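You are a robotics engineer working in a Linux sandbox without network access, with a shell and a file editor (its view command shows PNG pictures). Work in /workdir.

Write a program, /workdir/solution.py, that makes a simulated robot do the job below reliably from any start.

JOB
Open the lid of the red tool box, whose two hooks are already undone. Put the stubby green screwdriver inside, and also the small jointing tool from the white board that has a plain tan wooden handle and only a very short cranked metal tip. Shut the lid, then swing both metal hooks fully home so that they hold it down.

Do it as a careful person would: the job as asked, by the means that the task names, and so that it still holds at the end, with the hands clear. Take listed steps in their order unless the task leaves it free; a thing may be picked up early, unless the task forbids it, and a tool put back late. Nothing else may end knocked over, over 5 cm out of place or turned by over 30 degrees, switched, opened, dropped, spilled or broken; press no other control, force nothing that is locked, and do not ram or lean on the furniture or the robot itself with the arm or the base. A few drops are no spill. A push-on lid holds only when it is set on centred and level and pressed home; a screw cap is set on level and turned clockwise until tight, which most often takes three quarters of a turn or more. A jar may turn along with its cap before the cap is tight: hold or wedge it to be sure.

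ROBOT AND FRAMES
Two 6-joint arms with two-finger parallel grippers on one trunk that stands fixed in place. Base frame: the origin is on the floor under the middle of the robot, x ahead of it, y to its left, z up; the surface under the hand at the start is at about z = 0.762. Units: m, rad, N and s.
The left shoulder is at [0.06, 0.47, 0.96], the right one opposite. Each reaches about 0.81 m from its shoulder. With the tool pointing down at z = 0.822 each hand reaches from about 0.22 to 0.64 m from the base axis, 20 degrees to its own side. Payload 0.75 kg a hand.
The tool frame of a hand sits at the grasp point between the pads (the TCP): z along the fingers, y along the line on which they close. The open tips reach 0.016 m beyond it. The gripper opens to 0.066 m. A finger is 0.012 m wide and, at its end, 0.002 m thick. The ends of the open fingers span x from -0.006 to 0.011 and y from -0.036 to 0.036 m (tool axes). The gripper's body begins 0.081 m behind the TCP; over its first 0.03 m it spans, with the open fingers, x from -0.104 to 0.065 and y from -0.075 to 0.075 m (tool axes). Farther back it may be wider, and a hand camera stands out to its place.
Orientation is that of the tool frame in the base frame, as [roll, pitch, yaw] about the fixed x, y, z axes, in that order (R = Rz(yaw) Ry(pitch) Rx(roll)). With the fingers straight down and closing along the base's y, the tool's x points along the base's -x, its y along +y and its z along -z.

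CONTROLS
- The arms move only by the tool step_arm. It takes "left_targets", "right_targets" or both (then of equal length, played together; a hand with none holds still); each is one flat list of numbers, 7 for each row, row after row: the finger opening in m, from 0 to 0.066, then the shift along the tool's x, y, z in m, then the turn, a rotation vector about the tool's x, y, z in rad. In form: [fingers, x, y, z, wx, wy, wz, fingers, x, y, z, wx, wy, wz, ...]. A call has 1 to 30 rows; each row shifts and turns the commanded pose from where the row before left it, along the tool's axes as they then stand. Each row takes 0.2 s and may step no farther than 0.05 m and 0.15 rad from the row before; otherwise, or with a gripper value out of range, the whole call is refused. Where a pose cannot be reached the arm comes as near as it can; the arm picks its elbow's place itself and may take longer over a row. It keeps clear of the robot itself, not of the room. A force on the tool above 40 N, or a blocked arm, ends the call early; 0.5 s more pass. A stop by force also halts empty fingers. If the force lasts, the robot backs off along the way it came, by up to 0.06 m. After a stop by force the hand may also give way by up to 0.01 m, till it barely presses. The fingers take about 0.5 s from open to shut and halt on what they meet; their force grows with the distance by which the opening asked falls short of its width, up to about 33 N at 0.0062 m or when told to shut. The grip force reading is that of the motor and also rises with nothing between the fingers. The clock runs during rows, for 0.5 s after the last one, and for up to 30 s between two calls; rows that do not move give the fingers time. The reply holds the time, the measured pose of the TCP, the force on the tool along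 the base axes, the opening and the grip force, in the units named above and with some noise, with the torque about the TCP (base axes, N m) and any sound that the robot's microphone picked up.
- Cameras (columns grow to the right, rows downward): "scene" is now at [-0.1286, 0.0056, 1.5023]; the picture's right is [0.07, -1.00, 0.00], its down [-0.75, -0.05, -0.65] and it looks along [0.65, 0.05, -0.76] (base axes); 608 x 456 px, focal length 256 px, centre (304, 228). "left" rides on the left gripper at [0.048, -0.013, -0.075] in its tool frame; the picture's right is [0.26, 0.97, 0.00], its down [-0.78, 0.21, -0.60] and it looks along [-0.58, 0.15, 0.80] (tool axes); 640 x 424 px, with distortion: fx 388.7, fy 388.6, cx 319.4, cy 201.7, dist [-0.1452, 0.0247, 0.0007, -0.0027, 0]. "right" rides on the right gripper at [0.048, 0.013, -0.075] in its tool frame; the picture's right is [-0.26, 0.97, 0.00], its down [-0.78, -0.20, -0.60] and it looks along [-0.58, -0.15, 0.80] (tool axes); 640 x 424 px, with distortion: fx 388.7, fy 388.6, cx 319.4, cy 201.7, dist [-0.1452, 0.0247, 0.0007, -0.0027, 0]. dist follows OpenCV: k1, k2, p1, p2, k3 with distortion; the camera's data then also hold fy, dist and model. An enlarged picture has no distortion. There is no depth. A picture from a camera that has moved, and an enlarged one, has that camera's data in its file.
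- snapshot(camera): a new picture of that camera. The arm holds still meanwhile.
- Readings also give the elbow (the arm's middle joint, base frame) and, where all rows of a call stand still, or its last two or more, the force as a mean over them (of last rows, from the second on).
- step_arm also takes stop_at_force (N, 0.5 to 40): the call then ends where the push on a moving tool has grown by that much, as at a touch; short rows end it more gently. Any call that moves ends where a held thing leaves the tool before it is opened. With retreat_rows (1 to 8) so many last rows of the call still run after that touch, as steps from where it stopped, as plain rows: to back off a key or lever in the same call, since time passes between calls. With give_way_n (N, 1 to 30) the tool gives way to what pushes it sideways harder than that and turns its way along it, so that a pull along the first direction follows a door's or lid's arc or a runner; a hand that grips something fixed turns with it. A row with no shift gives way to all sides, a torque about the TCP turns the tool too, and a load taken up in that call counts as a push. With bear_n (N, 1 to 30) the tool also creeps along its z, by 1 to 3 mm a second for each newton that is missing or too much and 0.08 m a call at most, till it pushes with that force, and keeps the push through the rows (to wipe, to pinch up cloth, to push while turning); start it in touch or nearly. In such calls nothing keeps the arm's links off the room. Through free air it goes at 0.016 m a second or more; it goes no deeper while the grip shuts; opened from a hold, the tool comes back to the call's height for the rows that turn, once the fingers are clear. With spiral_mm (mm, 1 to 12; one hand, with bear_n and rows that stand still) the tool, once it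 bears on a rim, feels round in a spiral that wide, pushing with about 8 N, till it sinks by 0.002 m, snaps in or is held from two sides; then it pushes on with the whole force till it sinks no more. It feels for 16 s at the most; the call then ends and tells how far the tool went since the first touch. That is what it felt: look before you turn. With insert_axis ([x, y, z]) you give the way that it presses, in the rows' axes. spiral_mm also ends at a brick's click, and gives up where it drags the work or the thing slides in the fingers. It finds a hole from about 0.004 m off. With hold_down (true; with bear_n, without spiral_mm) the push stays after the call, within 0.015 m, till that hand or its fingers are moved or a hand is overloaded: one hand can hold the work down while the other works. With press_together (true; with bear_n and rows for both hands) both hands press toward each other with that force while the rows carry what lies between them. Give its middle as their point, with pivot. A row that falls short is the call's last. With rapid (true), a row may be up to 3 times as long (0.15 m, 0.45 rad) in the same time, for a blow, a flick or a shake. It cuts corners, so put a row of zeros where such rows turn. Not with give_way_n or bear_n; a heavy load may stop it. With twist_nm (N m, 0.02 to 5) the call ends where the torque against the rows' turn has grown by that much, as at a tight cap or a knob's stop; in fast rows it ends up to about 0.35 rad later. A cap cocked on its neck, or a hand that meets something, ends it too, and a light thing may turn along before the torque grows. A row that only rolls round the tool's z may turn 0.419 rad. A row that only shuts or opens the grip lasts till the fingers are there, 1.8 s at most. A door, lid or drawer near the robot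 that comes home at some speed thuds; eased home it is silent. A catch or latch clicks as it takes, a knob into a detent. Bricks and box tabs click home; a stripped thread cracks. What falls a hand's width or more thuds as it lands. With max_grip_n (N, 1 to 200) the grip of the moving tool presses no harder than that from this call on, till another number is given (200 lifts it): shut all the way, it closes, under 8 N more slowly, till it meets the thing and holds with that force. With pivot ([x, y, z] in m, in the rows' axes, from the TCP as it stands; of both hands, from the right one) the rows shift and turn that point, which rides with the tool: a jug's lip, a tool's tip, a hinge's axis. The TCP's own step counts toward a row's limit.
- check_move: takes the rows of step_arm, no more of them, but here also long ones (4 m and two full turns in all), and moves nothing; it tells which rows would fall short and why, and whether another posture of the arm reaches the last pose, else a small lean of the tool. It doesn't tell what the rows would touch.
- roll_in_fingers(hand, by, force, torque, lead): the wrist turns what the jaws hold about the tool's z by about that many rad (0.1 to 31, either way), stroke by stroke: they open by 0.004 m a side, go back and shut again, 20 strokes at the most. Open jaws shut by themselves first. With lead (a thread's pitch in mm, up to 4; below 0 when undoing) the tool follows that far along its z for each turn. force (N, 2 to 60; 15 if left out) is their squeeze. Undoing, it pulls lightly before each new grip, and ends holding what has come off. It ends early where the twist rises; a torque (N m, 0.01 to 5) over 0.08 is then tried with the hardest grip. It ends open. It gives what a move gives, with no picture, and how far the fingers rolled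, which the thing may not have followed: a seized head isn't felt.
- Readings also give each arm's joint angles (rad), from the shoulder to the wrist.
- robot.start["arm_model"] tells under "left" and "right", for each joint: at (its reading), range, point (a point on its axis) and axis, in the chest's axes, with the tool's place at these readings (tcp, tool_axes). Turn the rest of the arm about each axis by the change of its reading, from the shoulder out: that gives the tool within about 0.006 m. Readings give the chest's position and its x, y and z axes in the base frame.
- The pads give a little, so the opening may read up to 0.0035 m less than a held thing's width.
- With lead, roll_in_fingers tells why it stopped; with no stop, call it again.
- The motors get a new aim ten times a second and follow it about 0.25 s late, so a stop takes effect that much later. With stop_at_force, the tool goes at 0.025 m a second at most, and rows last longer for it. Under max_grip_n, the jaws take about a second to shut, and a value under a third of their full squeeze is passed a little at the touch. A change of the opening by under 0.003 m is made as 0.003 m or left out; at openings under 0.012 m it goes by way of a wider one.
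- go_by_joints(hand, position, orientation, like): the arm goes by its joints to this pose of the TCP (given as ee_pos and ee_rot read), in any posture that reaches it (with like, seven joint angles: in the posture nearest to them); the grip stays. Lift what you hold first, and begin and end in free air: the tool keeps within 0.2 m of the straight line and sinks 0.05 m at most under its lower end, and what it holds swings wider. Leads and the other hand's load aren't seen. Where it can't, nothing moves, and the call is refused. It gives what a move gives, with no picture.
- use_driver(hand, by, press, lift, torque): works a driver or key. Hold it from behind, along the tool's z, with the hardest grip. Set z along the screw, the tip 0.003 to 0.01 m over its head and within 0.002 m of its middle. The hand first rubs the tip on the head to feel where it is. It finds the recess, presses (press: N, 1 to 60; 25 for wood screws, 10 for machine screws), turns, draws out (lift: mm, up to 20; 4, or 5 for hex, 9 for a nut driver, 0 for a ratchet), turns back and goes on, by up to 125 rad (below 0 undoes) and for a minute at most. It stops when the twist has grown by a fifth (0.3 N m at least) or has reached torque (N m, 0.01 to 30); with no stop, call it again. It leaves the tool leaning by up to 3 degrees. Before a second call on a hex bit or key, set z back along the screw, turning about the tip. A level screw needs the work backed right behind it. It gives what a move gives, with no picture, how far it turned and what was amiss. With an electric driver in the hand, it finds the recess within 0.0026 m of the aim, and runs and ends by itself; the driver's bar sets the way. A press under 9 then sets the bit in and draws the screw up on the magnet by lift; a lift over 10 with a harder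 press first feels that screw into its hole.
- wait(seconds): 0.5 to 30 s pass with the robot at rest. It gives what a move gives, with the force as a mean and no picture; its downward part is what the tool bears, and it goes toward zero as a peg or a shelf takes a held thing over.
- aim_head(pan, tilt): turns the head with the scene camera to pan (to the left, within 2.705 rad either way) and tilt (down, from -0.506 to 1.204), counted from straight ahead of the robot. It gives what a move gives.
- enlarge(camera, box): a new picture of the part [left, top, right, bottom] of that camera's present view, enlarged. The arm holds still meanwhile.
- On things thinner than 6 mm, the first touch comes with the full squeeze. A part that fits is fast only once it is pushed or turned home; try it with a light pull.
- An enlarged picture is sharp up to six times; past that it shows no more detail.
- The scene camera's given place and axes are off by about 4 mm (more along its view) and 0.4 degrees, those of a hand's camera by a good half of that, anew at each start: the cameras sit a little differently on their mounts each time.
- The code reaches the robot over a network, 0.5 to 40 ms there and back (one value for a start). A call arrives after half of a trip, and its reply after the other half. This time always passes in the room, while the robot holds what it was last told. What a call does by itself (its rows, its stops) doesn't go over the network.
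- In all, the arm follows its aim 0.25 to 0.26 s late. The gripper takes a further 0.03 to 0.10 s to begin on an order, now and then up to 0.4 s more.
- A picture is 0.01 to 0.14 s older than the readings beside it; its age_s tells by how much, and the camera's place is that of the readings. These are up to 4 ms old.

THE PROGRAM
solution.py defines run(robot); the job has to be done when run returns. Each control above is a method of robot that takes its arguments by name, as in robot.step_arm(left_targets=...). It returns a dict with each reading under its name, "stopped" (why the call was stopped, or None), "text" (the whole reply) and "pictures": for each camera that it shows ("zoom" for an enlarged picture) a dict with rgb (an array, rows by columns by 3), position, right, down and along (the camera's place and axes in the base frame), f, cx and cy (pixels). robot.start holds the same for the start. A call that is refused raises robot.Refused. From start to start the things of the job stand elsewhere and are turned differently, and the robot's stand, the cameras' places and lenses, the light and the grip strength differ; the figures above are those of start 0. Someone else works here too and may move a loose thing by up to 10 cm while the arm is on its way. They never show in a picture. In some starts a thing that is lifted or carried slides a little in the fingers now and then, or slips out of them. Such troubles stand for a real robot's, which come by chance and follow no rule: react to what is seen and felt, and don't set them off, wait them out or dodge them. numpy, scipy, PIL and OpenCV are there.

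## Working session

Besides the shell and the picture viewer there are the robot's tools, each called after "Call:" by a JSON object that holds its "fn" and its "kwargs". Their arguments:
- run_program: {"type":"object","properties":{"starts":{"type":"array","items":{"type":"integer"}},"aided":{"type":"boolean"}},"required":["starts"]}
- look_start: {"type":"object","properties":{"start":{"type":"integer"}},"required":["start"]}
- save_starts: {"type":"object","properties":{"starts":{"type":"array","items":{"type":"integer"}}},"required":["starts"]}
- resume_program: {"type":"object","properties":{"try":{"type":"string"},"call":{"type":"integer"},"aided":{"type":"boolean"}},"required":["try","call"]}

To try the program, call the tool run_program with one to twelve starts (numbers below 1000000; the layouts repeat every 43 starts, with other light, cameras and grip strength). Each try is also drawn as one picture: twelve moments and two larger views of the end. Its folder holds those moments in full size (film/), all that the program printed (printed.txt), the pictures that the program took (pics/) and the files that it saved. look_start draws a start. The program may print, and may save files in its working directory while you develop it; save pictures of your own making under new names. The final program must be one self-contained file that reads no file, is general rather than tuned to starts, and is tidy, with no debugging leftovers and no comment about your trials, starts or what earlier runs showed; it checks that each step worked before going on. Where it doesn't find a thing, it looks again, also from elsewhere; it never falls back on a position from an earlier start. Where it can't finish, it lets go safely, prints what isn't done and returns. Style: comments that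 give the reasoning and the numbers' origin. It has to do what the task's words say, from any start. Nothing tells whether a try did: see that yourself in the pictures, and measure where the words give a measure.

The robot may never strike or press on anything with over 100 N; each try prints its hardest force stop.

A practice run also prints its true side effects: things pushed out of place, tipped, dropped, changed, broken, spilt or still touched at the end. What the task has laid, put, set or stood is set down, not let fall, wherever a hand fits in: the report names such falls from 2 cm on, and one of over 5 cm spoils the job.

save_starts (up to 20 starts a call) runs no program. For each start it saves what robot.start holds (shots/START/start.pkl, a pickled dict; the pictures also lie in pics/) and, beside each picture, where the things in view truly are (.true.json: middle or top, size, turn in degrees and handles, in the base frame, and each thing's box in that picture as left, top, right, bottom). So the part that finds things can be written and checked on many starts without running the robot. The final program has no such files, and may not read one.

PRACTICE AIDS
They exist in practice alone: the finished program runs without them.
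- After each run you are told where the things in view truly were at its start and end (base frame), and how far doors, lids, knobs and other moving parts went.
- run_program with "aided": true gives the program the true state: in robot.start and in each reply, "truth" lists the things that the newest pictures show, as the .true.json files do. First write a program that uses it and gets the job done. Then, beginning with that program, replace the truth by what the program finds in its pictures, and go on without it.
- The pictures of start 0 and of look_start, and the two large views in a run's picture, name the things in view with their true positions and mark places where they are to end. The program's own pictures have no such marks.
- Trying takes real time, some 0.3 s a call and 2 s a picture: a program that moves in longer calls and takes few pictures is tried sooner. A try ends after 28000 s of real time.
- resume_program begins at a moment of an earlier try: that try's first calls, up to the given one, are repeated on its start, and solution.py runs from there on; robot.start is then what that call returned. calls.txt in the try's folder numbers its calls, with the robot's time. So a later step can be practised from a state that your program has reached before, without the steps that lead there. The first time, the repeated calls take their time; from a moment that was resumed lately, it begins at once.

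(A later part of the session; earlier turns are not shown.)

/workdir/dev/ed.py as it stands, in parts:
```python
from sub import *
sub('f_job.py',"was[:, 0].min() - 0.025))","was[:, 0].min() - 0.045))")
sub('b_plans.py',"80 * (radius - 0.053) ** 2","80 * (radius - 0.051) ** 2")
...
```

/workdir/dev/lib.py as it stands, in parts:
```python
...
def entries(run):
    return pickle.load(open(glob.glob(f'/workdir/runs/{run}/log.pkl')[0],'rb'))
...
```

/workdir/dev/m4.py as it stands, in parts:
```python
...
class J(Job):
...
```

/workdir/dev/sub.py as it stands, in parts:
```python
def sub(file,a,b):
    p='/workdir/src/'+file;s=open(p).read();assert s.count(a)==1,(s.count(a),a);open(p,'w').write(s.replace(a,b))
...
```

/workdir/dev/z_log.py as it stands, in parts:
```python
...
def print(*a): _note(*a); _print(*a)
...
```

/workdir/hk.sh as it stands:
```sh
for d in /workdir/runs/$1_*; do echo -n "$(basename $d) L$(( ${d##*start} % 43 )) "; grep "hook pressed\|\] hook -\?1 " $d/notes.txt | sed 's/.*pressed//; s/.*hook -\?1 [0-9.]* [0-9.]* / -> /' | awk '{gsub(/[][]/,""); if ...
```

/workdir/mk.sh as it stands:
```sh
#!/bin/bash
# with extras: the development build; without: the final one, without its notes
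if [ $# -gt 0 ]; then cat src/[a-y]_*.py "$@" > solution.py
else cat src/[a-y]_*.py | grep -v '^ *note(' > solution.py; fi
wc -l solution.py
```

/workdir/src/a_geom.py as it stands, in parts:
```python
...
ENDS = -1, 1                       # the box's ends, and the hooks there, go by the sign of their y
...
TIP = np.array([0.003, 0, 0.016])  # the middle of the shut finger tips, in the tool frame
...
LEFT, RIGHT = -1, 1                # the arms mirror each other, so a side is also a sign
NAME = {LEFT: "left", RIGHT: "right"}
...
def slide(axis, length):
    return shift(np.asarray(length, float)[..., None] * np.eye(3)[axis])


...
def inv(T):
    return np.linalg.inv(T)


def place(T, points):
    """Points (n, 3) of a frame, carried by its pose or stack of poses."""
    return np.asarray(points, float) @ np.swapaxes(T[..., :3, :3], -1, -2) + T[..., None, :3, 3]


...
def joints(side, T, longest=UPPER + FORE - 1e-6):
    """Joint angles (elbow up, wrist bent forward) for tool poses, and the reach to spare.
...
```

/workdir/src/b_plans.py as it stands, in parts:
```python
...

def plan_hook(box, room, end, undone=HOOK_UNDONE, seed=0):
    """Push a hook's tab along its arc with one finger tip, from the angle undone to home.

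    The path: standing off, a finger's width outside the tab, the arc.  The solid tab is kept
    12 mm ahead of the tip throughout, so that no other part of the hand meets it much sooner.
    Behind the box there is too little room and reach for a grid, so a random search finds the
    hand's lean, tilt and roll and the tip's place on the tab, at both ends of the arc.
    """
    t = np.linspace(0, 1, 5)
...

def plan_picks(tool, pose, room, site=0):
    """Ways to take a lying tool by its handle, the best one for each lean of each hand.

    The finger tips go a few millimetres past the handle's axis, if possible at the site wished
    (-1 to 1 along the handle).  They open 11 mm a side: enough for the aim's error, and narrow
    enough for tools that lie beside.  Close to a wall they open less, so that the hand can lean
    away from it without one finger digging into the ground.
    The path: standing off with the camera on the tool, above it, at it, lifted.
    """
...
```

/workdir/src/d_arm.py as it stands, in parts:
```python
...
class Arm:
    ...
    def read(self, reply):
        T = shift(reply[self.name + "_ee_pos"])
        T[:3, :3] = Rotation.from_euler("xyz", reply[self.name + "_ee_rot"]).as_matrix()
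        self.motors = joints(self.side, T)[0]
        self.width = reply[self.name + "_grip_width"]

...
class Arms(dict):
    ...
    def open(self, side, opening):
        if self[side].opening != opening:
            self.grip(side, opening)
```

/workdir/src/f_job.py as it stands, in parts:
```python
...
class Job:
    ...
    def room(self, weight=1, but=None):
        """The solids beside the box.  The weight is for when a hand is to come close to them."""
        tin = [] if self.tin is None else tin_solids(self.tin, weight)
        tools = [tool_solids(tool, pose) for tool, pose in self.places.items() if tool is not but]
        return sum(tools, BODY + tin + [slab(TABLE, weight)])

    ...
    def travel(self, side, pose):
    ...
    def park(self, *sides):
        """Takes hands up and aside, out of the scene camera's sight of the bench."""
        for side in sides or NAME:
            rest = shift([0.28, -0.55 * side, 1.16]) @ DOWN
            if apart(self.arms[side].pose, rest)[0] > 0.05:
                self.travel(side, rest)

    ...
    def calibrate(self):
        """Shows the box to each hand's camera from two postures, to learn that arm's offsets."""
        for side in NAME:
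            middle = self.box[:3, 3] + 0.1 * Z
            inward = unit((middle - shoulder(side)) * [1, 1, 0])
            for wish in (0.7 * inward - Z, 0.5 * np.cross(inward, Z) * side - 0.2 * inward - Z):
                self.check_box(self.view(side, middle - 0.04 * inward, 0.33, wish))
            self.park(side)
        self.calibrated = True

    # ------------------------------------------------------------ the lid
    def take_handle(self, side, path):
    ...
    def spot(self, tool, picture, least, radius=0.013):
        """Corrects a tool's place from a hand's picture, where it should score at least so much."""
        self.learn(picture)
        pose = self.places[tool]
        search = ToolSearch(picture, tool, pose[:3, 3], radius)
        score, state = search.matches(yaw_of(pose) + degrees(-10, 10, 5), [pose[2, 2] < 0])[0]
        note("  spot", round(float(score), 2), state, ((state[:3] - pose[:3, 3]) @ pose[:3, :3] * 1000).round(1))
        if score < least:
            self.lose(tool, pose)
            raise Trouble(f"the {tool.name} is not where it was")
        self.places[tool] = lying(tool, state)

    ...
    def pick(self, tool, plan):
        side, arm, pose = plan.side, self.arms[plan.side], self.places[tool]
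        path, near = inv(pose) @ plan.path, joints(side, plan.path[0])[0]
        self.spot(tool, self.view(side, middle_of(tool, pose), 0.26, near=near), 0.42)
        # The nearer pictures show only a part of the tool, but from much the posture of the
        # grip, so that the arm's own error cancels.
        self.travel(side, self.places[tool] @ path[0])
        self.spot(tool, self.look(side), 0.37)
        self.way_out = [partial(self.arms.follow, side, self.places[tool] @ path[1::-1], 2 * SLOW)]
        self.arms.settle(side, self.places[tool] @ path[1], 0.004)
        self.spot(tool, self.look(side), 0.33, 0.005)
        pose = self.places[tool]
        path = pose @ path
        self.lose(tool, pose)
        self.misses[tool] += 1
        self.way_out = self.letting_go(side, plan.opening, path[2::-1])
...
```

```bash
cd /workdir; cat > /tmp/ed5.py <<'EOF'
import sys; sys.path.insert(0,'/workdir/dev')
from sub import *
sub('f_job.py', '''        # The nearer pictures show only a part of the tool, but from much the posture of the
        # grip, so that the arm's own error cancels.
        self.travel(side, self.places[tool] @ path[0])
''', '''        # The nearer pictures are from much the posture of the grip, so that the arm's own error
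        # cancels.  But they show only a part of the tool, so along it they count only a quarter.
        whole = self.places[tool]
        self.travel(side, whole @ path[0])
''')
sub('f_job.py', '''        pose = self.places[tool]
        path = pose @ path
''', '''        pose = self.places[tool] @ slide(0, 0.75 * (inv(self.places[tool]) @ whole)[0, 3])
        path = pose @ path
''')
sub('f_job.py', '''            self.park(side)
        self.calibrated = True
''', '''            self.park(side)
        self.home = self.last_seen = self.box
        self.calibrated = True
''')
EOF
python /tmp/ed5.py; ./mk.sh dev/z_log.py; python -c "print([(s,s%43) for s in (666,709,608,622,402,411,417,426,419,405)])"
```

```text
2207 solution.py
[(666, 21), (709, 21), (608, 6), (622, 20), (402, 15), (411, 24), (417, 30), (426, 39), (419, 32), (405, 18)]
```

Call:
{"fn": "run_program", "kwargs": {"starts": [580,666,608,622,402,411,417,426,419,405], "aided": true}}

```text
start 580: the program ran to its end; ended at 522 s after 226 calls; force stops 0; side effects: none; picture: runs/053_start580/film.png
truly, at the start (base frame, m): tool box lid middle [0.412, -0.232, 0.915], turned to -0.0 degrees (shut 0.0, open 105.0); stubby screwdriver middle [0.38, 0.11, 0.939], turned -90.0 degrees; tool box middle [0.412, -0.232, 0.822], turned 69.0 degrees; short jointer middle [0.674, -0.533, 0.792], turned 67.0 degrees; lid middle [0.38, 0.11, 0.921], turned -90.0 degrees
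truly, at the end (base frame, m): tool box lid middle [0.391, -0.221, 0.915], turned to -0.0 degrees (shut 0.0, open 105.0); tool box middle [0.39, -0.221, 0.822], turned 93.0 degrees; right tool box hook middle [0.489, -0.097, 0.889], turned to 0.0 degrees (shut 0.0, open 80.0); left tool box hook middle [0.5, -0.335, 0.889], turned to 0.0 degrees (shut 0.0, open 80.0); plywood spot board middle [0.36, 0.76, 0.773], turned -90.0 degrees
truly, parts that move: tool box lid turns from 0 (shut) to 105 (open) degrees: -0 at the start, -0 to 105 on the way, -0 at the end; right tool box hook turns from 0 (shut) to 80 (open) degrees: 50.5 at the start, -0 to 52 on the way, 0 at the end; left tool box hook turns from 0 (shut) to 80 (open) degrees: 50.5 at the start, -0 to 51.9 on the way, 0 at the end
Both tools are in the box, the lid is shut and both hooks are home. The box stands 2.6 cm from its place.

start 666: the program ran to its end; ended at 546 s after 231 calls; force stops 2, the hardest at 40 N; side effects: none; picture: runs/053_start666/film.png
truly, at the start (base frame, m): tool box lid middle [0.412, -0.232, 0.915], turned to -0.0 degrees (shut 0.0, open 105.0); stubby screwdriver middle [0.38, 0.11, 0.939], turned -90.0 degrees; tool box middle [0.412, -0.232, 0.822], turned 69.0 degrees; short jointer middle [0.674, -0.533, 0.792], turned 67.0 degrees; lid middle [0.38, 0.11, 0.921], turned -90.0 degrees
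truly, at the end (base frame, m): tool box lid middle [0.396, -0.236, 0.915], turned to -0.0 degrees (shut 0.0, open 105.0); tool box middle [0.396, -0.236, 0.822], turned 92.0 degrees; right tool box hook middle [0.497, -0.114, 0.889], turned to 0.0 degrees (shut 0.0, open 80.0); left tool box hook middle [0.504, -0.352, 0.889], turned to 0.0 degrees (shut 0.0, open 80.0)
truly, parts that move: tool box lid turns from 0 (shut) to 105 (open) degrees: -0 at the start, -0 to 105 on the way, -0 at the end; right tool box hook turns from 0 (shut) to 80 (open) degrees: 50.5 at the start, -0 to 52.1 on the way, 0 at the end; left tool box hook turns from 0 (shut) to 80 (open) degrees: 50.5 at the start, -0 to 52 on the way, 0 at the end
Trying again, as stopped in row 6 (left hand): the force on the tool passed its limit at 40 N (the readings are from after the stop); the commanded pose is now the measured one.
Trying again, as stopped in row 1 (left hand): the force on the tool passed its limit at 40 N (the readings are from after the stop); the commanded pose is now the measured one.
Both tools are in the box, the lid is shut and both hooks are home. The box stands 1.8 cm from its place.

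start 608: the program ran to its end; ended at 484 s after 206 calls; force stops 0; side effects: none; picture: runs/053_start608/film.png
truly, at the start (base frame, m): tool box lid middle [0.415, -0.211, 0.915], turned to -0.0 degrees (shut 0.0, open 105.0); stubby screwdriver middle [0.43, 0.16, 0.939], turned -90.0 degrees; tool box middle [0.415, -0.211, 0.822], turned 127.0 degrees; short jointer middle [0.724, -0.483, 0.792], turned 67.0 degrees; lid middle [0.43, 0.16, 0.921], turned -90.0 degrees
truly, at the end (base frame, m): tool box lid middle [0.395, -0.198, 0.915], turned to -0.0 degrees (shut 0.0, open 105.0); tool box middle [0.395, -0.198, 0.822], turned 108.0 degrees; right tool box hook middle [0.457, -0.052, 0.889], turned to 1.2 degrees (shut 0.0, open 80.0); left tool box hook middle [0.531, -0.279, 0.889], turned to 0.0 degrees (shut 0.0, open 80.0)
truly, parts that move: tool box lid turns from 0 (shut) to 105 (open) degrees: -0 at the start, -0 to 105 on the way, -0 at the end; left tool box hook turns from 0 (shut) to 80 (open) degrees: 50.2 at the start, -0 to 52.4 on the way, 0 at the end; right tool box hook turns from 0 (shut) to 80 (open) degrees: 50.4 at the start, 0.4 to 52.6 on the way, 1.2 at the end; safety drawer slides from 0 (shut) to 330 (open) mm: 0 at the start, 0 to 0 on the way, 0 at the end; fixings drawer slides from 0 (shut) to 330 (open) mm: 0 at the start, 0 to 0 on the way, 0 at the end
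Both tools are in the box, the lid is shut and both hooks are home. The box stands 2.2 cm from its place.

start 622: the program ran to its end; ended at 565 s after 215 calls; force stops 1, the hardest at 40 N; side effects: none; picture: runs/053_start622/film.png
truly, at the start (base frame, m): tool box lid middle [0.446, -0.123, 0.915], turned to -0.0 degrees (shut 0.0, open 105.0); stubby screwdriver middle [0.48, 0.21, 0.939], turned -90.0 degrees; tool box middle [0.446, -0.123, 0.822], turned 103.0 degrees; short jointer middle [0.774, -0.433, 0.792], turned 67.0 degrees; lid middle [0.48, 0.21, 0.921], turned -90.0 degrees; emulsion tin middle [0.48, 0.21, 0.84], turned -90.0 degrees
truly, at the end (base frame, m): tool box lid middle [0.429, -0.152, 0.915], turned to -0.0 degrees (shut 0.0, open 105.0); tool box middle [0.429, -0.152, 0.822], turned 101.0 degrees; right tool box hook middle [0.509, -0.016, 0.889], turned to 0.0 degrees (shut 0.0, open 80.0); left tool box hook middle [0.553, -0.25, 0.889], turned to 0.0 degrees (shut 0.0, open 80.0)
truly, parts that move: tool box lid turns from 0 (shut) to 105 (open) degrees: -0 at the start, -0 to 105 on the way, -0 at the end; right tool box hook turns from 0 (shut) to 80 (open) degrees: 50.3 at the start, -0 to 51.9 on the way, 0 at the end; safety drawer slides from 0 (shut) to 330 (open) mm: 0 at the start, 0 to 0 on the way, 0 at the end; left tool box hook turns from 0 (shut) to 80 (open) degrees: 50.5 at the start, -0 to 51.8 on the way, 0 at the end; fixings drawer slides from 0 (shut) to 330 (open) mm: 0 at the start, 0 to 0 on the way, 0 at the end
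Trying again, as stopped in row 7 (left hand): the force on the tool passed its limit at 40 N (the readings are from after the stop); the commanded pose is now the measured one.
Both tools are in the box, the lid is shut and both hooks are home. The box stands 3.4 cm from its place.

start 402: the program ran to its end; ended at 436 s after 190 calls; force stops 0; side effects: none; picture: runs/053_start402/film.png
truly, at the start (base frame, m): tool box lid middle [0.405, -0.068, 0.915], turned to -0.0 degrees (shut 0.0, open 105.0); stubby screwdriver middle [0.38, 0.31, 0.939], turned -90.0 degrees; tool box middle [0.404, -0.068, 0.822], turned 103.0 degrees; short jointer middle [0.674, -0.333, 0.792], turned 67.0 degrees; lid middle [0.38, 0.31, 0.921], turned -90.0 degrees; emulsion tin middle [0.38, 0.31, 0.84], turned -90.0 degrees
truly, at the end (base frame, m): tool box lid middle [0.403, -0.071, 0.915], turned to -0.0 degrees (shut 0.0, open 105.0); tool box middle [0.403, -0.071, 0.822], turned 103.0 degrees; right tool box hook middle [0.478, 0.069, 0.889], turned to 0.0 degrees (shut 0.0, open 80.0); left tool box hook middle [0.532, -0.163, 0.889], turned to 0.0 degrees (shut 0.0, open 80.0); lid middle [0.38, 0.31, 0.921], turned -90.0 degrees; emulsion tin middle [0.38, 0.31, 0.84], turned -90.0 degrees
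truly, parts that move: tool box lid turns from 0 (shut) to 105 (open) degrees: -0 at the start, -0 to 105 on the way, -0 at the end; right tool box hook turns from 0 (shut) to 80 (open) degrees: 50.2 at the start, -0 to 51.9 on the way, 0 at the end; left tool box hook turns from 0 (shut) to 80 (open) degrees: 50.2 at the start, -0 to 51.6 on the way, 0 at the end
Both tools are in the box, the lid is shut and both hooks are home. The box stands 0.4 cm from its place.

start 411: the program ran to its end; ended at 395 s after 186 calls; force stops 0; side effects: none; picture: runs/053_start411/film.png
truly, at the start (base frame, m): tool box lid middle [0.41, -0.056, 0.916], turned to -0.0 degrees (shut 0.0, open 105.0); stubby screwdriver middle [0.38, 0.26, 0.939], turned -90.0 degrees; tool box middle [0.411, -0.056, 0.823], turned -73.0 degrees; short jointer middle [0.674, -0.383, 0.792], turned 67.0 degrees; right tool box hook middle [0.353, -0.223, 0.869], turned to 50.0 degrees (shut 0.0, open 80.0); left tool box hook middle [0.268, 0.049, 0.869], turned to 50.4 degrees (shut 0.0, open 80.0); lid middle [0.38, 0.26, 0.921], turned -90.0 degrees; emulsion tin middle [0.38, 0.26, 0.84], turned -90.0 degrees
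truly, at the end (base frame, m): tool box lid middle [0.412, -0.059, 0.916], turned to -0.0 degrees (shut 0.0, open 105.0); tool box middle [0.412, -0.059, 0.822], turned -72.0 degrees; right tool box hook middle [0.348, -0.203, 0.89], turned to 0.0 degrees (shut 0.0, open 80.0); left tool box hook middle [0.277, 0.024, 0.889], turned to 0.0 degrees (shut 0.0, open 80.0); lid middle [0.38, 0.26, 0.921], turned -90.0 degrees
truly, parts that move: tool box lid turns from 0 (shut) to 105 (open) degrees: -0 at the start, -0 to 105 on the way, -0 at the end; right tool box hook turns from 0 (shut) to 80 (open) degrees: 50 at the start, -0 to 51.8 on the way, 0 at the end; left tool box hook turns from 0 (shut) to 80 (open) degrees: 50.4 at the start, -0 to 52.1 on the way, 0 at the end; safety drawer slides from 0 (shut) to 330 (open) mm: 0 at the start, 0 to 0 on the way, 0 at the end
Both tools are in the box, the lid is shut and both hooks are home. The box stands 0.6 cm from its place.

start 417: the program ran to its end; ended at 477 s after 227 calls; force stops 0; side effects: none; picture: runs/053_start417/film.png
truly, at the start (base frame, m): tool box lid middle [0.32, -0.05, 0.915], turned to -0.0 degrees (shut 0.0, open 105.0); stubby screwdriver middle [0.38, 0.26, 0.939], turned -90.0 degrees; tool box middle [0.32, -0.05, 0.822], turned -89.0 degrees; short jointer middle [0.674, -0.383, 0.792], turned 67.0 degrees; right tool box hook middle [0.217, -0.194, 0.869], turned to 50.3 degrees (shut 0.0, open 80.0); left tool box hook middle [0.214, 0.091, 0.869], turned to 50.3 degrees (shut 0.0, open 80.0); lid middle [0.38, 0.26, 0.921], turned -90.0 degrees; emulsion tin middle [0.38, 0.26, 0.84], turned -90.0 degrees; tan rag middle [0.563, -0.163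, 0.765], its own corners [[0.588, -0.072, 0.769], [0.509, -0.194, 0.763], [0.59, -0.252, 0.767], [0.51, -0.132, 0.763]], 62% lying open
truly, at the end (base frame, m): tool box lid middle [0.324, -0.051, 0.915], turned to -0.0 degrees (shut 0.0, open 105.0); tool box middle [0.325, -0.051, 0.822], turned -89.0 degrees; right tool box hook middle [0.222, -0.171, 0.889], turned to 0.0 degrees (shut 0.0, open 80.0); left tool box hook middle [0.219, 0.067, 0.889], turned to 0.0 degrees (shut 0.0, open 80.0); lid middle [0.38, 0.26, 0.921], turned -90.0 degrees
truly, parts that move: tool box lid turns from 0 (shut) to 105 (open) degrees: -0 at the start, -0 to 105 on the way, -0 at the end; right tool box hook turns from 0 (shut) to 80 (open) degrees: 50.3 at the start, -0 to 52.2 on the way, 0 at the end; left tool box hook turns from 0 (shut) to 80 (open) degrees: 50.3 at the start, -0 to 52.1 on the way, 0 at the end
Trying again, as the fingers missed the jointer.
Both tools are in the box, the lid is shut and both hooks are home. The box stands 0.4 cm from its place.

start 426: the program ran to its end; ended at 457 s after 193 calls; force stops 0; side effects: none; picture: runs/053_start426/film.png
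truly, at the start (base frame, m): tool box lid middle [0.413, -0.161, 0.915], turned to -0.0 degrees (shut 0.0, open 105.0); stubby screwdriver middle [0.38, 0.26, 0.939], turned -90.0 degrees; tool box middle [0.413, -0.161, 0.822], turned 110.0 degrees; short jointer middle [0.674, -0.383, 0.792], turned 67.0 degrees; lid middle [0.38, 0.26, 0.921], turned -90.0 degrees; emulsion tin middle [0.38, 0.26, 0.84], turned -90.0 degrees
truly, at the end (base frame, m): tool box lid middle [0.414, -0.167, 0.915], turned to -0.0 degrees (shut 0.0, open 105.0); tool box middle [0.414, -0.167, 0.822], turned 109.0 degrees; right tool box hook middle [0.474, -0.021, 0.889], turned to 0.0 degrees (shut 0.0, open 80.0); left tool box hook middle [0.551, -0.246, 0.889], turned to 0.0 degrees (shut 0.0, open 80.0); lid middle [0.38, 0.26, 0.921], turned -90.0 degrees
truly, parts that move: tool box lid turns from 0 (shut) to 105 (open) degrees: -0 at the start, -0 to 105 on the way, -0 at the end; right tool box hook turns from 0 (shut) to 80 (open) degrees: 50.4 at the start, -0 to 51.8 on the way, 0 at the end; left tool box hook turns from 0 (shut) to 80 (open) degrees: 50.1 at the start, -0 to 51.5 on the way, 0 at the end
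Both tools are in the box, the lid is shut and both hooks are home. The box stands 0.8 cm from its place.

start 419: the program ran to its end; ended at 399 s after 190 calls; force stops 0; side effects: none; picture: runs/053_start419/film.png
truly, at the start (base frame, m): tool box lid middle [0.345, -0.066, 0.915], turned to -0.0 degrees (shut 0.0, open 105.0); stubby screwdriver middle [0.38, 0.31, 0.939], turned -90.0 degrees; tool box middle [0.345, -0.066, 0.822], turned -74.0 degrees; short jointer middle [0.674, -0.333, 0.792], turned 67.0 degrees; right tool box hook middle [0.285, -0.232, 0.869], turned to 50.3 degrees (shut 0.0, open 80.0); left tool box hook middle [0.205, 0.042, 0.869], turned to 50.3 degrees (shut 0.0, open 80.0); lid middle [0.38, 0.31, 0.921], turned -90.0 degrees; emulsion tin middle [0.38, 0.31, 0.84], turned -90.0 degrees; tan rag middle [0.563, -0.114, 0.765], its own corners [[0.588, -0.022, 0.769], [0.509, -0.144, 0.763], [0.59, -0.202, 0.767], [0.51, -0.082, 0.763]], 62% lying open
truly, at the end (base frame, m): tool box lid middle [0.346, -0.068, 0.915], turned to -0.0 degrees (shut 0.0, open 105.0); tool box middle [0.347, -0.068, 0.822], turned -74.0 degrees; right tool box hook middle [0.28, -0.212, 0.889], turned to 0.0 degrees (shut 0.0, open 80.0); left tool box hook middle [0.213, 0.017, 0.889], turned to 0.0 degrees (shut 0.0, open 80.0); lid middle [0.38, 0.31, 0.921], turned -90.0 degrees; emulsion tin middle [0.38, 0.31, 0.84], turned -90.0 degrees
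truly, parts that move: tool box lid turns from 0 (shut) to 105 (open) degrees: -0 at the start, -0 to 105 on the way, -0 at the end; right tool box hook turns from 0 (shut) to 80 (open) degrees: 50.3 at the start, -0 to 52.2 on the way, 0 at the end; left tool box hook turns from 0 (shut) to 80 (open) degrees: 50.3 at the start, -0 to 52.1 on the way, 0 at the end; safety drawer slides from 0 (shut) to 330 (open) mm: 0 at the start, 0 to 0 on the way, 0 at the end
Both tools are in the box, the lid is shut and both hooks are home. The box stands 0.3 cm from its place.

start 405: the program ran to its end; ended at 406 s after 187 calls; force stops 0; side effects: none; picture: runs/053_start405/film.png
truly, at the start (base frame, m): tool box lid middle [0.435, -0.023, 0.915], turned to -0.0 degrees (shut 0.0, open 105.0); stubby screwdriver middle [0.38, 0.31, 0.939], turned -90.0 degrees; tool box middle [0.436, -0.023, 0.822], turned -88.0 degrees; short jointer middle [0.674, -0.333, 0.792], turned 67.0 degrees; right tool box hook middle [0.337, -0.17, 0.87], turned to 50.0 degrees (shut 0.0, open 80.0); left tool box hook middle [0.326, 0.115, 0.869], turned to 50.9 degrees (shut 0.0, open 80.0); lid middle [0.38, 0.31, 0.921], turned -90.0 degrees; emulsion tin middle [0.38, 0.31, 0.84], turned -90.0 degrees
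truly, at the end (base frame, m): tool box lid middle [0.437, -0.024, 0.915], turned to -0.0 degrees (shut 0.0, open 105.0); tool box middle [0.438, -0.024, 0.822], turned -88.0 degrees; right tool box hook middle [0.338, -0.147, 0.889], turned to 0.0 degrees (shut 0.0, open 80.0); left tool box hook middle [0.329, 0.091, 0.889], turned to 0.0 degrees (shut 0.0, open 80.0); lid middle [0.38, 0.31, 0.921], turned -90.0 degrees; emulsion tin middle [0.38, 0.31, 0.84], turned -90.0 degrees
truly, parts that move: tool box lid turns from 0 (shut) to 105 (open) degrees: -0 at the start, -0 to 105 on the way, -0 at the end; right tool box hook turns from 0 (shut) to 80 (open) degrees: 50 at the start, -0 to 51.9 on the way, 0 at the end; left tool box hook turns from 0 (shut) to 80 (open) degrees: 50.9 at the start, -0 to 52.6 on the way, 0 at the end
Both tools are in the box, the lid is shut and both hooks are home. The box stands 0.2 cm from its place.
```

```bash
cd /workdir; bash hk.sh 053; grep -h "grip screw" runs/053*/notes.txt | awk '{printf "%s ",$4}'; echo; for s in 666 622; do grep -B6 -A5 STOPPED runs/053_start$s/notes.txt | grep -v "tin \|lid \[" | cut -c1-120; c=$(grep -m1 STOPPED runs/053_start$s/notes.txt | sed 's/\[\([0-9]*\)\].*/\1/'); awk -v c=$c '$1>c-6 && $1<c+22' runs/053_start$s/trace.txt; done; grep -B14 -A28 "missed the jointer" runs/053_start417/notes.txt | grep -v "learn\|tin \|lid \[" | cut -c1-130
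```

```text
053_start402 L15 (3 -2 2) 0 | (-1 -3 -1) 1 | 
053_start405 L18 (0 5 -1) 0 | (2 -6 -1) 1 | 
053_start411 L24 (2 5 -1) -1 | (-0 -4 1) 1 | 
053_start417 L30 (1 6 -1) 0 | (-0 -4 -2) 1 | 
053_start419 L32 (1 5 -2) -3 | (1 -3 -2) 2 | 
053_start426 L39 (1 -1 -2) 2 | (-3 -7 -0) 0 | 
053_start580 L21 (1 -3 -1) 2 | (1 -1 0) -3 | 
053_start608 L6 (2 -2 1) 2 | (-2 -6 2) 0 | 
053_start622 L20 (2 -0 0) 1 | (-0 -3 1) 0 | 
053_start666 L21 (2 -2 1) 0 | (2 -1 0) 0 | 
0.0343 0.034 0.0326 0.0334 0.0337 0.0348 0.0347 0.0331 0.0333 0.0329 
[65] pinch 1 0.004 [   0. -198.   99.]
[69]   learn -1 True 0 box [ 0.41  -0.233] -20.6 (array([ 0.5, -1.1]), 'lid', 105.0)
[70] force 32
[71] force 36
[71]   settle -1 1.8
[72] pinch -1 0.0065 [  3. 198. 105.]
[73] STOPPED stopped in row 6 (left hand): the force on the tool passed its limit at 40 N (the readings are from after t
[73] force 37
[73] Trying again, as stopped in row 6 (left hand): the force on the tool passed its limit at 40 N (the readings are fro
[74] STOPPED stopped in row 1 (left hand): the force on the tool passed its limit at 40 N (the readings are from after t
[74] Trying again, as stopped in row 1 (left hand): the force on the tool passed its limit at 40 N (the readings are fro
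[77] force 32
[77] > survey
68 slide_box 25 l [460.2 -27.3 944.9] box [ 410 -232  822] 69.0 lid 105.0 F 28 [50.6, 50.6]
70 slide_box 4 l [469.6 -38.4 918.9] box [ 410 -232  822] 69.0 lid 105.0 F 32 [50.7, 50.7]
71 slide_box 4 l [477.6 -49.7 890.6] box [ 410 -232  822] 69.0 lid 105.0 F 36 [50.7, 50.7]
72 slide_box 1 l [480.1 -48.2 886.8] box [ 410 -232  822] 69.0 lid 105.0 F 30 [50.7, 50.7]
73 slide_box 22 l [471.2 -44.6 886.6] box [ 408 -230  822] 71.0 lid 105.0 F 37 [50.7, 50.8]
74 slide_box 1 l [471.9 -45.6 888. ] box [ 408 -230  822] 71.0 lid 105.0 F 2 [50.8, 50.8]
75 slide_box 1 r [ 344.6 -415.6  875.6] box [ 408 -230  822] 71.0 lid 105.0 F 2 [50.8, 50.8]
76 slide_box 4 r [ 343.7 -414.9  934.5] box [ 408 -230  822] 71.0 lid 105.0 F 10 [50.8, 50.8]
77 slide_box 4 l [456.  -26.6 936.4] box [ 408 -230  822] 71.0 lid 105.0 F 32 [50.8, 50.8]
85 slide_box 10 r [ 348.4 -416.1  939.5] box [ 408 -230  822] 71.0 lid 105.0 F 7 [50.8, 50.8]
87 slide_box 5 r [ 344.5 -414.   906.6] box [ 408 -230  822] 71.0 lid 105.0 F 7 [50.8, 50.8]
88 slide_box 4 r [ 344.7 -415.2  877.6] box [ 408 -230  822] 71.0 lid 105.0 F 8 [50.8, 50.8]
89 slide_box 1 r [ 344.5 -416.1  876.6] box [ 408 -230  822] 71.0 lid 105.0 F 8 [50.8, 50.8]
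91 slide_box 25 l [448.4 -22.  943.9] box [ 408 -230  822] 71.0 lid 105.0 F 26 [50.9, 50.9]
93 slide_box 4 l [463.8 -35.  919.8] box [ 408 -230  822] 71.0 lid 105.0 F 31 [51.0, 51.0]
94 slide_box 4 l [468.1 -43.7 889.1] box [ 408 -230  822] 71.0 lid 105.0 F 29 [51.0, 51.0]
[186] > shut_hook 1
[189]   learn -1 True 0 box [ 0.428 -0.141] 12.3 (array([2.1, 0.2]), 'lid', -0.0)
[191]   settle -1 0.8
[192]   truth stubby screwdriver [0.44, -0.12, 0.782] -> [0.442, -0.128, 0.782] -84.0
[192]   truth tool box [0.426, -0.141, 0.822] -> [0.428, -0.149, 0.822] 101.0
[192]   truth short jointer [0.477, -0.171, 0.779] -> [0.478, -0.18, 0.779] 110.0
[192] STOPPED stopped in row 7 (left hand): the force on the tool passed its limit at 40 N (the readings are from after 
[192] Trying again, as stopped in row 7 (left hand): the force on the tool passed its limit at 40 N (the readings are fr
[193] > survey
[197]   learn 0 True 0 box [ 0.43  -0.149] 10.9 (array([1.6, 0.3]), 'lid', -0.0)
188 shut_hook 29 l [497.9  56.6 946.9] box [ 426 -141  822] 103.0 lid -0.0 F 24 [51.9, 0.0]
190 shut_hook 4 l [499.   47.3 917.1] box [ 426 -141  822] 103.0 lid -0.0 F 6 [51.9, 0.0]
191 shut_hook 5 l [499.8  30.6 886.6] box [ 426 -141  822] 103.0 lid -0.0 F 24 [51.9, 0.0]
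192 shut_hook 8 l [503.   20.6 888.3] box [ 428 -149  822] 101.0 lid -0.0 F 4 [51.9, 0.0]
193 shut_hook 8 l [498.8  58.6 936.7] box [ 428 -149  822] 101.0 lid -0.0 F 7 [51.9, 0.0]
199 shut_hook 15 l [ 468.1  370.6 1118.2] box [ 428 -149  822] 101.0 lid -0.0 F 18 [51.9, 0.0]
200 shut_hook 15 l [511.7  49.6 941.5] box [ 428 -149  822] 101.0 lid -0.0 F 25 [51.9, 0.0]
202 shut_hook 4 l [506.5  37.9 917.3] box [ 428 -149  822] 101.0 lid -0.0 F 7 [51.9, 0.0]
203 shut_hook 5 l [508.7  20.3 884.9] box [ 428 -149  822] 101.0 lid -0.0 F 29 [51.9, 0.0]
204 shut_hook 11 l [503.6  -5.2 926.5] box [ 428 -149  822] 101.0 lid -0.0 F 33 [16.7, 0.0]
205 shut_hook 3 l [499.9 -14.5 935.5] box [ 428 -149  822] 101.0 lid -0.0 F 31 [4.9, 0.0]
206 shut_hook 4 l [500.7 -23.  940. ] box [ 429 -152  822] 101.0 lid -0.0 F 19 [-0.0, 0.0]
207 shut_hook 9 l [507.7  46.8 945.4] box [ 429 -152  822] 101.0 lid -0.0 F 28 [0.0, 0.0]
[101] > stow jointer
[101] > pick jointer
[104]   spot 0.59 [ 0.639 -0.399  0.793  1.106  0.   ] [ 4.2  3.  -0.6]
[106]   truth short jointer [0.674, -0.383, 0.792] -> [0.704, -0.375, 0.792] 67.0
[107]   spot 0.41 [ 0.654 -0.388  0.793  0.975  0.   ] [16.  -9.3  1.8]
[108]   settle 1 2.4
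[109]   spot 0.38 [ 0.651 -0.385  0.793  1.018  0.   ] [ 1.   4.6 -0.9]
[112]   settle 1 1.5
[113] lower [1.7 0.7 4.1]
[115]   truth short jointer [0.701, -0.376, 0.792] -> [0.696, -0.365, 0.792] 63.0
[115] grip jointer 0.0
[115] Trying again, as the fingers missed the jointer.
[117] > survey
[121] > find jointer
[122]   match 0 0.36 [ 0.484 -0.486  0.784  6.185  1.   ]
[122]   match 0 0.36 [ 0.79  -0.376  0.784  2.833  0.   ]
[122]   match 0 0.31 [ 0.489 -0.128  0.784  4.8    0.   ]
[123]   match 0 0.3 [ 0.498 -0.165  0.784  1.548  1.   ]
[123]   match 0 0.27 [0.692 0.174 0.784 3.487 1.   ]
[123]   match 0 0.26 [0.5   0.046 0.784 4.649 0.   ]
[124]   match 0 0.29 [0.333 0.301 0.784 3.813 1.   ]
[124]   match 0 0.28 [0.424 0.205 0.784 0.34  0.   ]
[124]   match 0 0.25 [0.4   0.201 0.784 3.656 0.   ]
[128]   match 1 0.6 [ 0.663 -0.375  0.784  1.038  0.   ]
[131]   confirm 0.62 [ 0.661 -0.378  0.793  1.025  0.   ] 0.7957 27.0
[131] > survey
[136] room 4 7 False
[136] > stow jointer
[136] > pick jointer
[139]   spot 0.61 [ 0.661 -0.379  0.793  1.017  0.   ] [-0.7  0.3 -0.1]
[142]   spot 0.46 [ 0.655 -0.388  0.793  1.048  0.   ] [-10.7  -0.3   0.1]
[143]   settle 1 2.0
```

```bash
cd /workdir; sed -n '/^def plan_slide/,/^def plan_view/p' src/b_plans.py; sed -n '/^def box_solids/,/^def tin_solids/p' src/a_geom.py; sed -n 18,33p src/a_geom.py; cd dev; cat > e13.py <<'EOF'
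from lib import *
from m4 import J
for d in ('053_start622','052_start579'):
    E=entries(d);j=J(20);j.places={}
    es=[e for e in E if e['what'].startswith('shut_hook') and e['camera']==LEFT]
    for seed,e in zip((1,2),es):
        B=e['box'];P=plan_hook(B,j.room(0.6),1,seed=seed);print(d,seed,round(P.merit*1000),(P.path[:,:3,3]*1000).round()[[0,1,2,-1]].tolist())
        for k in (1,2,3,5):
            L=inv(B)@P.path[k];tips=place(L,[TIP+Y*0.033,TIP-Y*0.033])
            print('   ',k,'z',L[:3,2].round(2),'y',L[:3,1].round(2),'tips',(tips*1000).round().tolist())
EOF
OMP_NUM_THREADS=1 python e13.py
```

```text
def plan_slide(first, last, room):
    """Slide the open box from one pose to another, with a hand pinching each of its end walls.

    Returns a plan for each end, or None.  The path: standing off, the way, standing off.
    """
    t = np.linspace(0, 1, 5)
    boxes = np.array([between(first, last, share) for share in t])
    gaps = clearance(place(boxes, OUTLINE), 0, room)
    if gaps.min() < min(gaps[0] - 0.001, 0.01):
        return [None]
    scenes = [room + box_solids(box, LID_OPEN) for box in (first, *boxes, last)]
    across, pitch, lean0, lean1, depth, flip = grid(
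        np.linspace(-0.06, 0.06, 7), degrees(-35, 35, 7), *[degrees(-28, 28, 7)] * 2,
        (0.012, 0.02), FLIPS)
    lean = lean0[:, None] + t * (lean1 - lean0)[:, None]
    cost = (0.002 * pitch ** 2 + 0.01 * (lean0 ** 2 + lean1 ** 2) + 0.02 * np.abs(across)
            + 0.3 * (0.02 - depth))
    half = slide(2, -depth / 2)            # a leaning pinch centres half way down to the tips
    pinch = ((slide(0, across) @ half)[:, None] @ turn(0, lean)
             @ (half @ turn(1, pitch) @ DOWN @ turn(2, flip) @ shift(-TIP))[:, None])
    plans = []
    for end in ENDS:
        way = boxes @ shift([0, end * (HALF_L - WALL / 2), RIM]) @ pinch
        off = way @ slide(2, -0.06)
        plans.append(best_plan(chain(off[:, 0], way, off[:, -1]), cost, [BAR_OPENING] * 7, scenes,
                               [LEFT if end * first[1, 1] > 0 else RIGHT]))
    return plans


def plan_view(target, distance, wish, side, mount, near, solids):
def box_solids(box, angle, handle=True, hooks=True):
    """The box with its lid at this angle; the part to be worked on can be left out."""
    lid = box @ lid_pose(angle)
    if angle < 0.1:
        solids = [block(box, (-HALF_W, -HALF_L, 0), (HALF_W, HALF_L, LID_TOP))]
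    else:
        solids = tray(box, 0, RIM) + tray(lid, RIM, LID_TOP)
        solids.append(block(lid, (-HALF_W, -HALF_L, LID_TOP - WALL), (HALF_W, HALF_L, LID_TOP)))
    if handle:
        solids.append(block(lid, (-BAR_R, -BAR_HALF - BAR_R, LID_TOP),
                            (BAR_R, BAR_HALF + BAR_R, BAR_Z + BAR_R)))
    for end in (-1, 1):
        solids.append(block(lid @ shift([HALF_W, end * HOOK_Y, PIN_Z]),
                            (0, -0.004, -0.004), (0.012, 0.004, 0.004)))
        if hooks:
            solids.append(block(box, (HALF_W, end * 0.095, 0.075),
                                (HALF_W + 0.026, end * 0.175, RIM + 0.025)))
    return solids


def slab(top, weight=1, start=0):
    """Everything in front of the robot up to this height, from some distance on."""
    return block(np.eye(4), (start, -2, 0), (2, 2, top), weight)


def tin_solids(tin, weight=1):
import numpy as np
from scipy.interpolate import interp1d
from scipy.ndimage import maximum_filter1d
from scipy.spatial.transform import Rotation

# ---------------------------------------------------------------- measures (m, rad)
TABLE = 0.762                      # height of the bench top, as given
# The tool box in its own frame: origin under its middle, x toward the hooks, y along the
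# hinge, z up.  Measured on enlarged pictures.
HALF_W, HALF_L = 0.095, 0.2
RIM, LID_TOP, WALL = 0.12, 0.162, 0.003
HINGE = np.array([-0.097, 0, RIM])
LID_OPEN = np.radians(105)         # the lid rests on its stop here
BAR_Z, BAR_HALF, BAR_R = 0.194, 0.06, 0.006            # the lid's handle
HOOK_Y, HOOK_Z = 0.11, 0.092       # the hooks' pivots; a hook stands upright when home
HOOK_UNDONE = np.radians(52)       # an undone hook leans outward this far, unless it is knocked
053_start622 1 -6 [[504.0, 59.0, 940.0], [507.0, 33.0, 886.0], [509.0, 22.0, 908.0], [513.0, -7.0, 944.0]]
    1 z [-0.05 -0.44 -0.9 ] y [-0.06 -0.9   0.44] tips [[114.0, 116.0, 125.0], [119.0, 175.0, 96.0]]
    2 z [-0.03 -0.5  -0.86] y [-0.07 -0.86  0.5 ] tips [[113.0, 105.0, 148.0], [118.0, 162.0, 115.0]]
    3 z [-0.02 -0.56 -0.83] y [-0.08 -0.82  0.56] tips [[113.0, 99.0, 166.0], [118.0, 154.0, 129.0]]
    5 z [ 0.01 -0.67 -0.74] y [-0.1  -0.74  0.67] tips [[111.0, 77.0, 192.0], [118.0, 126.0, 148.0]]
053_start622 2 -8 [[512.0, 50.0, 940.0], [515.0, 24.0, 886.0], [515.0, 12.0, 907.0], [512.0, -18.0, 938.0]]
    1 z [-0.02 -0.44 -0.9 ] y [-0.03 -0.9   0.44] tips [[118.0, 116.0, 125.0], [120.0, 175.0, 96.0]]
    2 z [-0.02 -0.49 -0.87] y [-0.1  -0.87  0.49] tips [[113.0, 104.0, 147.0], [120.0, 161.0, 115.0]]
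    3 z [-0.02 -0.54 -0.84] y [-0.16 -0.83  0.54] tips [[109.0, 98.0, 163.0], [119.0, 153.0, 128.0]]
    5 z [-0.01 -0.64 -0.77] y [-0.28 -0.73  0.62] tips [[100.0, 78.0, 185.0], [118.0, 126.0, 144.0]]
052_start579 1 -7 [[513.0, 62.0, 941.0], [513.0, 35.0, 887.0], [513.0, 23.0, 907.0], [511.0, -8.0, 940.0]]
    1 z [-0.11 -0.43 -0.9 ] y [-0.05 -0.9   0.43] tips [[112.0, 117.0, 125.0], [116.0, 176.0, 96.0]]
    2 z [-0.08 -0.48 -0.88] y [-0.12 -0.87  0.48] tips [[108.0, 105.0, 147.0], [116.0, 163.0, 115.0]]
    3 z [-0.06 -0.52 -0.85] y [-0.18 -0.83  0.53] tips [[104.0, 99.0, 164.0], [115.0, 154.0, 129.0]]
    5 z [-0.01 -0.61 -0.79] y [-0.3  -0.75  0.59] tips [[95.0, 76.0, 186.0], [115.0, 126.0, 147.0]]
052_start579 2 -10 [[516.0, 54.0, 940.0], [518.0, 27.0, 887.0], [519.0, 17.0, 909.0], [521.0, -10.0, 946.0]]
    1 z [-0.05 -0.46 -0.89] y [-0.04 -0.89  0.46] tips [[114.0, 117.0, 126.0], [117.0, 176.0, 96.0]]
    2 z [-0.04 -0.54 -0.84] y [-0.07 -0.84  0.54] tips [[112.0, 107.0, 151.0], [117.0, 162.0, 115.0]]
    3 z [-0.04 -0.61 -0.79] y [-0.1  -0.78  0.61] tips [[110.0, 102.0, 170.0], [117.0, 154.0, 130.0]]
    5 z [-0.03 -0.75 -0.66] y [-0.15 -0.65  0.75] tips [[107.0, 83.0, 198.0], [117.0, 126.0, 149.0]]
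```

```bash
cd /workdir/dev; cat > e14.py <<'EOF'
from lib import *
import lib,inspect
from m4 import J
src=open('/workdir/src/b_plans.py').read();src=src[src.index('def plan_hook'):src.index('def plan_picks')]
src=src.replace('def plan_hook(','def ph(op,').replace('OPEN','op')
exec(src)
cases=[('053_start622',20),('052_start565',6),('053_start608',6),('053_start666',21),('051_start477',4),('053_start426',39),('053_start402',15),('048_start430',0)]
for d,s in cases[int(sys.argv[1])::2]:
    E=entries(d);j=J(s);j.places={}
    B=[e for e in E if e['what'].startswith('shut_hook')][0]['box'];line='%2d'%s
    for end in ENDS:
        for op in (0.066,0.0):
            P=ph(op,B,j.room(0.6),end);line+=' | %s m%3.0f sp%3.0f'%(NAME[P.side][0],P.merit*1000,joints(P.side,P.path)[1].min()*1000)
        line+='   '
    print(line,flush=True)
EOF
(OMP_NUM_THREADS=1 python e14.py 0 > /tmp/m0.txt 2>&1 &) ; OMP_NUM_THREADS=1 python e14.py 1 > /tmp/m1.txt 2>&1; sleep 5; cat /tmp/m0.txt /tmp/m1.txt | sort -n
```

```text
 0 | r m 20 sp 44 | r m 12 sp 66    | l m  8 sp 28 | l m  0 sp  3   
 4 | r m 20 sp 36 | r m 12 sp 30    | l m  5 sp 19 | l m -1 sp  4   
 6 | r m  2 sp 12 | r m -4 sp  1    | l m  0 sp 28 | l m -4 sp 30   
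 6 | r m  5 sp 20 | r m -5 sp -1    | l m -0 sp 30 | l m -3 sp 31   
15 | r m  4 sp 10 | r m -3 sp -0    | l m 20 sp 33 | l m 12 sp 53   
20 | r m  5 sp 15 | r m -4 sp -1    | l m -5 sp 11 | l m-12 sp 12   
21 | r m 17 sp 30 | r m 12 sp 35    | l m -3 sp -1 | l m-23 sp -0   
39 | r m  0 sp  7 | r m-18 sp -1    | l m 20 sp 32 | l m 12 sp 31   
```

```bash
cd /workdir/dev; cat > e15.py <<'EOF'
import glob,numpy as np
rows=[]
for d in sorted(glob.glob('/workdir/runs/04[1-48]_*')+glob.glob('/workdir/runs/05[123]_*')):
    for b in open(d+'/notes.txt').read().split('> pick ')[1:]:
        name=b.split()[0];b=b.split('\n');sp=[];res='?';moved=False
        for l in b[1:22]:
            if ' spot ' in l: sp.append((float(l.split()[2]),*np.array(l[l.rindex('[')+1:-1].split(),float)[:2]))
            if 'truth' in l and 0<len(sp)<3: moved=True
            if ' grip ' in l: res=l.split()[-1];break
            if 'Trying' in l: res='T';break
        if len(sp)>1: rows.append((abs(sp[1][2]),d[14:],name,[tuple(float(v) for v in s) for s in sp[1:]],res,moved))
rows.sort(reverse=True);print(len(rows))
for r in rows[:14]: print(*r)
print([r[1:] for r in rows[14:] if r[5] or r[4] in('0.0','T')])
EOF
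python e15.py
```

```text
168
9.9 042_start264 jointer [(0.45, -4.7, 9.9), (0.45, 2.9, -2.6)] 0.0224 False
9.3 053_start417 jointer [(0.41, 16.0, -9.3), (0.38, 1.0, 4.6)] 0.0 True
6.4 044_start364 screwdriver [(0.79, -9.8, 6.4), (0.56, 0.3, 0.1)] 0.0341 False
5.9 053_start622 screwdriver [(0.76, -8.5, 5.9), (0.59, -1.1, -1.3)] 0.0333 False
5.9 051_start432 jointer [(0.37, 14.2, -5.9), (0.36, 10.7, 1.2)] 0.024 True
5.6 043_start321 screwdriver [(0.76, -7.8, 5.6), (0.6, -0.7, -0.1)] 0.0347 False
5.5 041_start283 jointer [(0.43, -12.5, -5.5), (0.43, -7.2, -0.3)] 0.0226 False
5.4 042_start321 screwdriver [(0.79, -7.3, 5.4), (0.6, -0.6, -0.4)] 0.0345 False
5.2 041_start268 jointer [(0.45, -18.6, 5.2), (0.43, 4.1, -0.3)] 0.0224 False
5.1 048_start430 screwdriver [(0.58, 2.1, -5.1), (0.54, 0.1, -0.1)] 0.0329 False
4.9 051_start536 screwdriver [(0.8, -9.0, 4.9), (0.56, -0.5, 0.5)] 0.0345 False
4.9 044_start354 jointer [(0.47, -6.9, 4.9), (0.35, 6.8, -1.9)] 0.0 True
4.9 041_start279 jointer [(0.47, -16.4, 4.9), (0.32, 8.3, -3.1)] T True
4.8 043_start341 jointer [(0.47, -11.2, -4.8), (0.45, -0.8, -0.6)] 0.0231 False
[('044_start346', 'jointer', [(0.55, 1.5, -3.2), (0.37, 12.1, -7.6)], '0.0241', True), ('048_start430', 'jointer', [(0.51, 3.1, -1.0), (0.17, 0.8, 4.2)], 'T', True), ('044_start346', 'jointer', [(0.46, -7.0, -0.8), (0.43, 4.6, 1.7)], '0.0', False)]
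```

```bash
cd /workdir && cat mk.sh && wc -l src/*.py && grep -n "troubles" src/f_job.py
```

```text
#!/bin/bash
# with extras: the development build; without: the final one, without its notes
if [ $# -gt 0 ]; then cat src/[a-y]_*.py "$@" > solution.py
else cat src/[a-y]_*.py | grep -v '^ *note(' > solution.py; fi
wc -l solution.py
   407 src/a_geom.py
   349 src/b_plans.py
   370 src/c_sight.py
   168 src/d_arm.py
   147 src/e_things.py
   711 src/f_job.py
  2152 total
698:    troubles = []
705:            troubles.append(None)
708:            troubles.append("halted" if isinstance(trouble, Halted) else str(trouble))
709:            if troubles[-8:].count(troubles[-1]) > 3:
```

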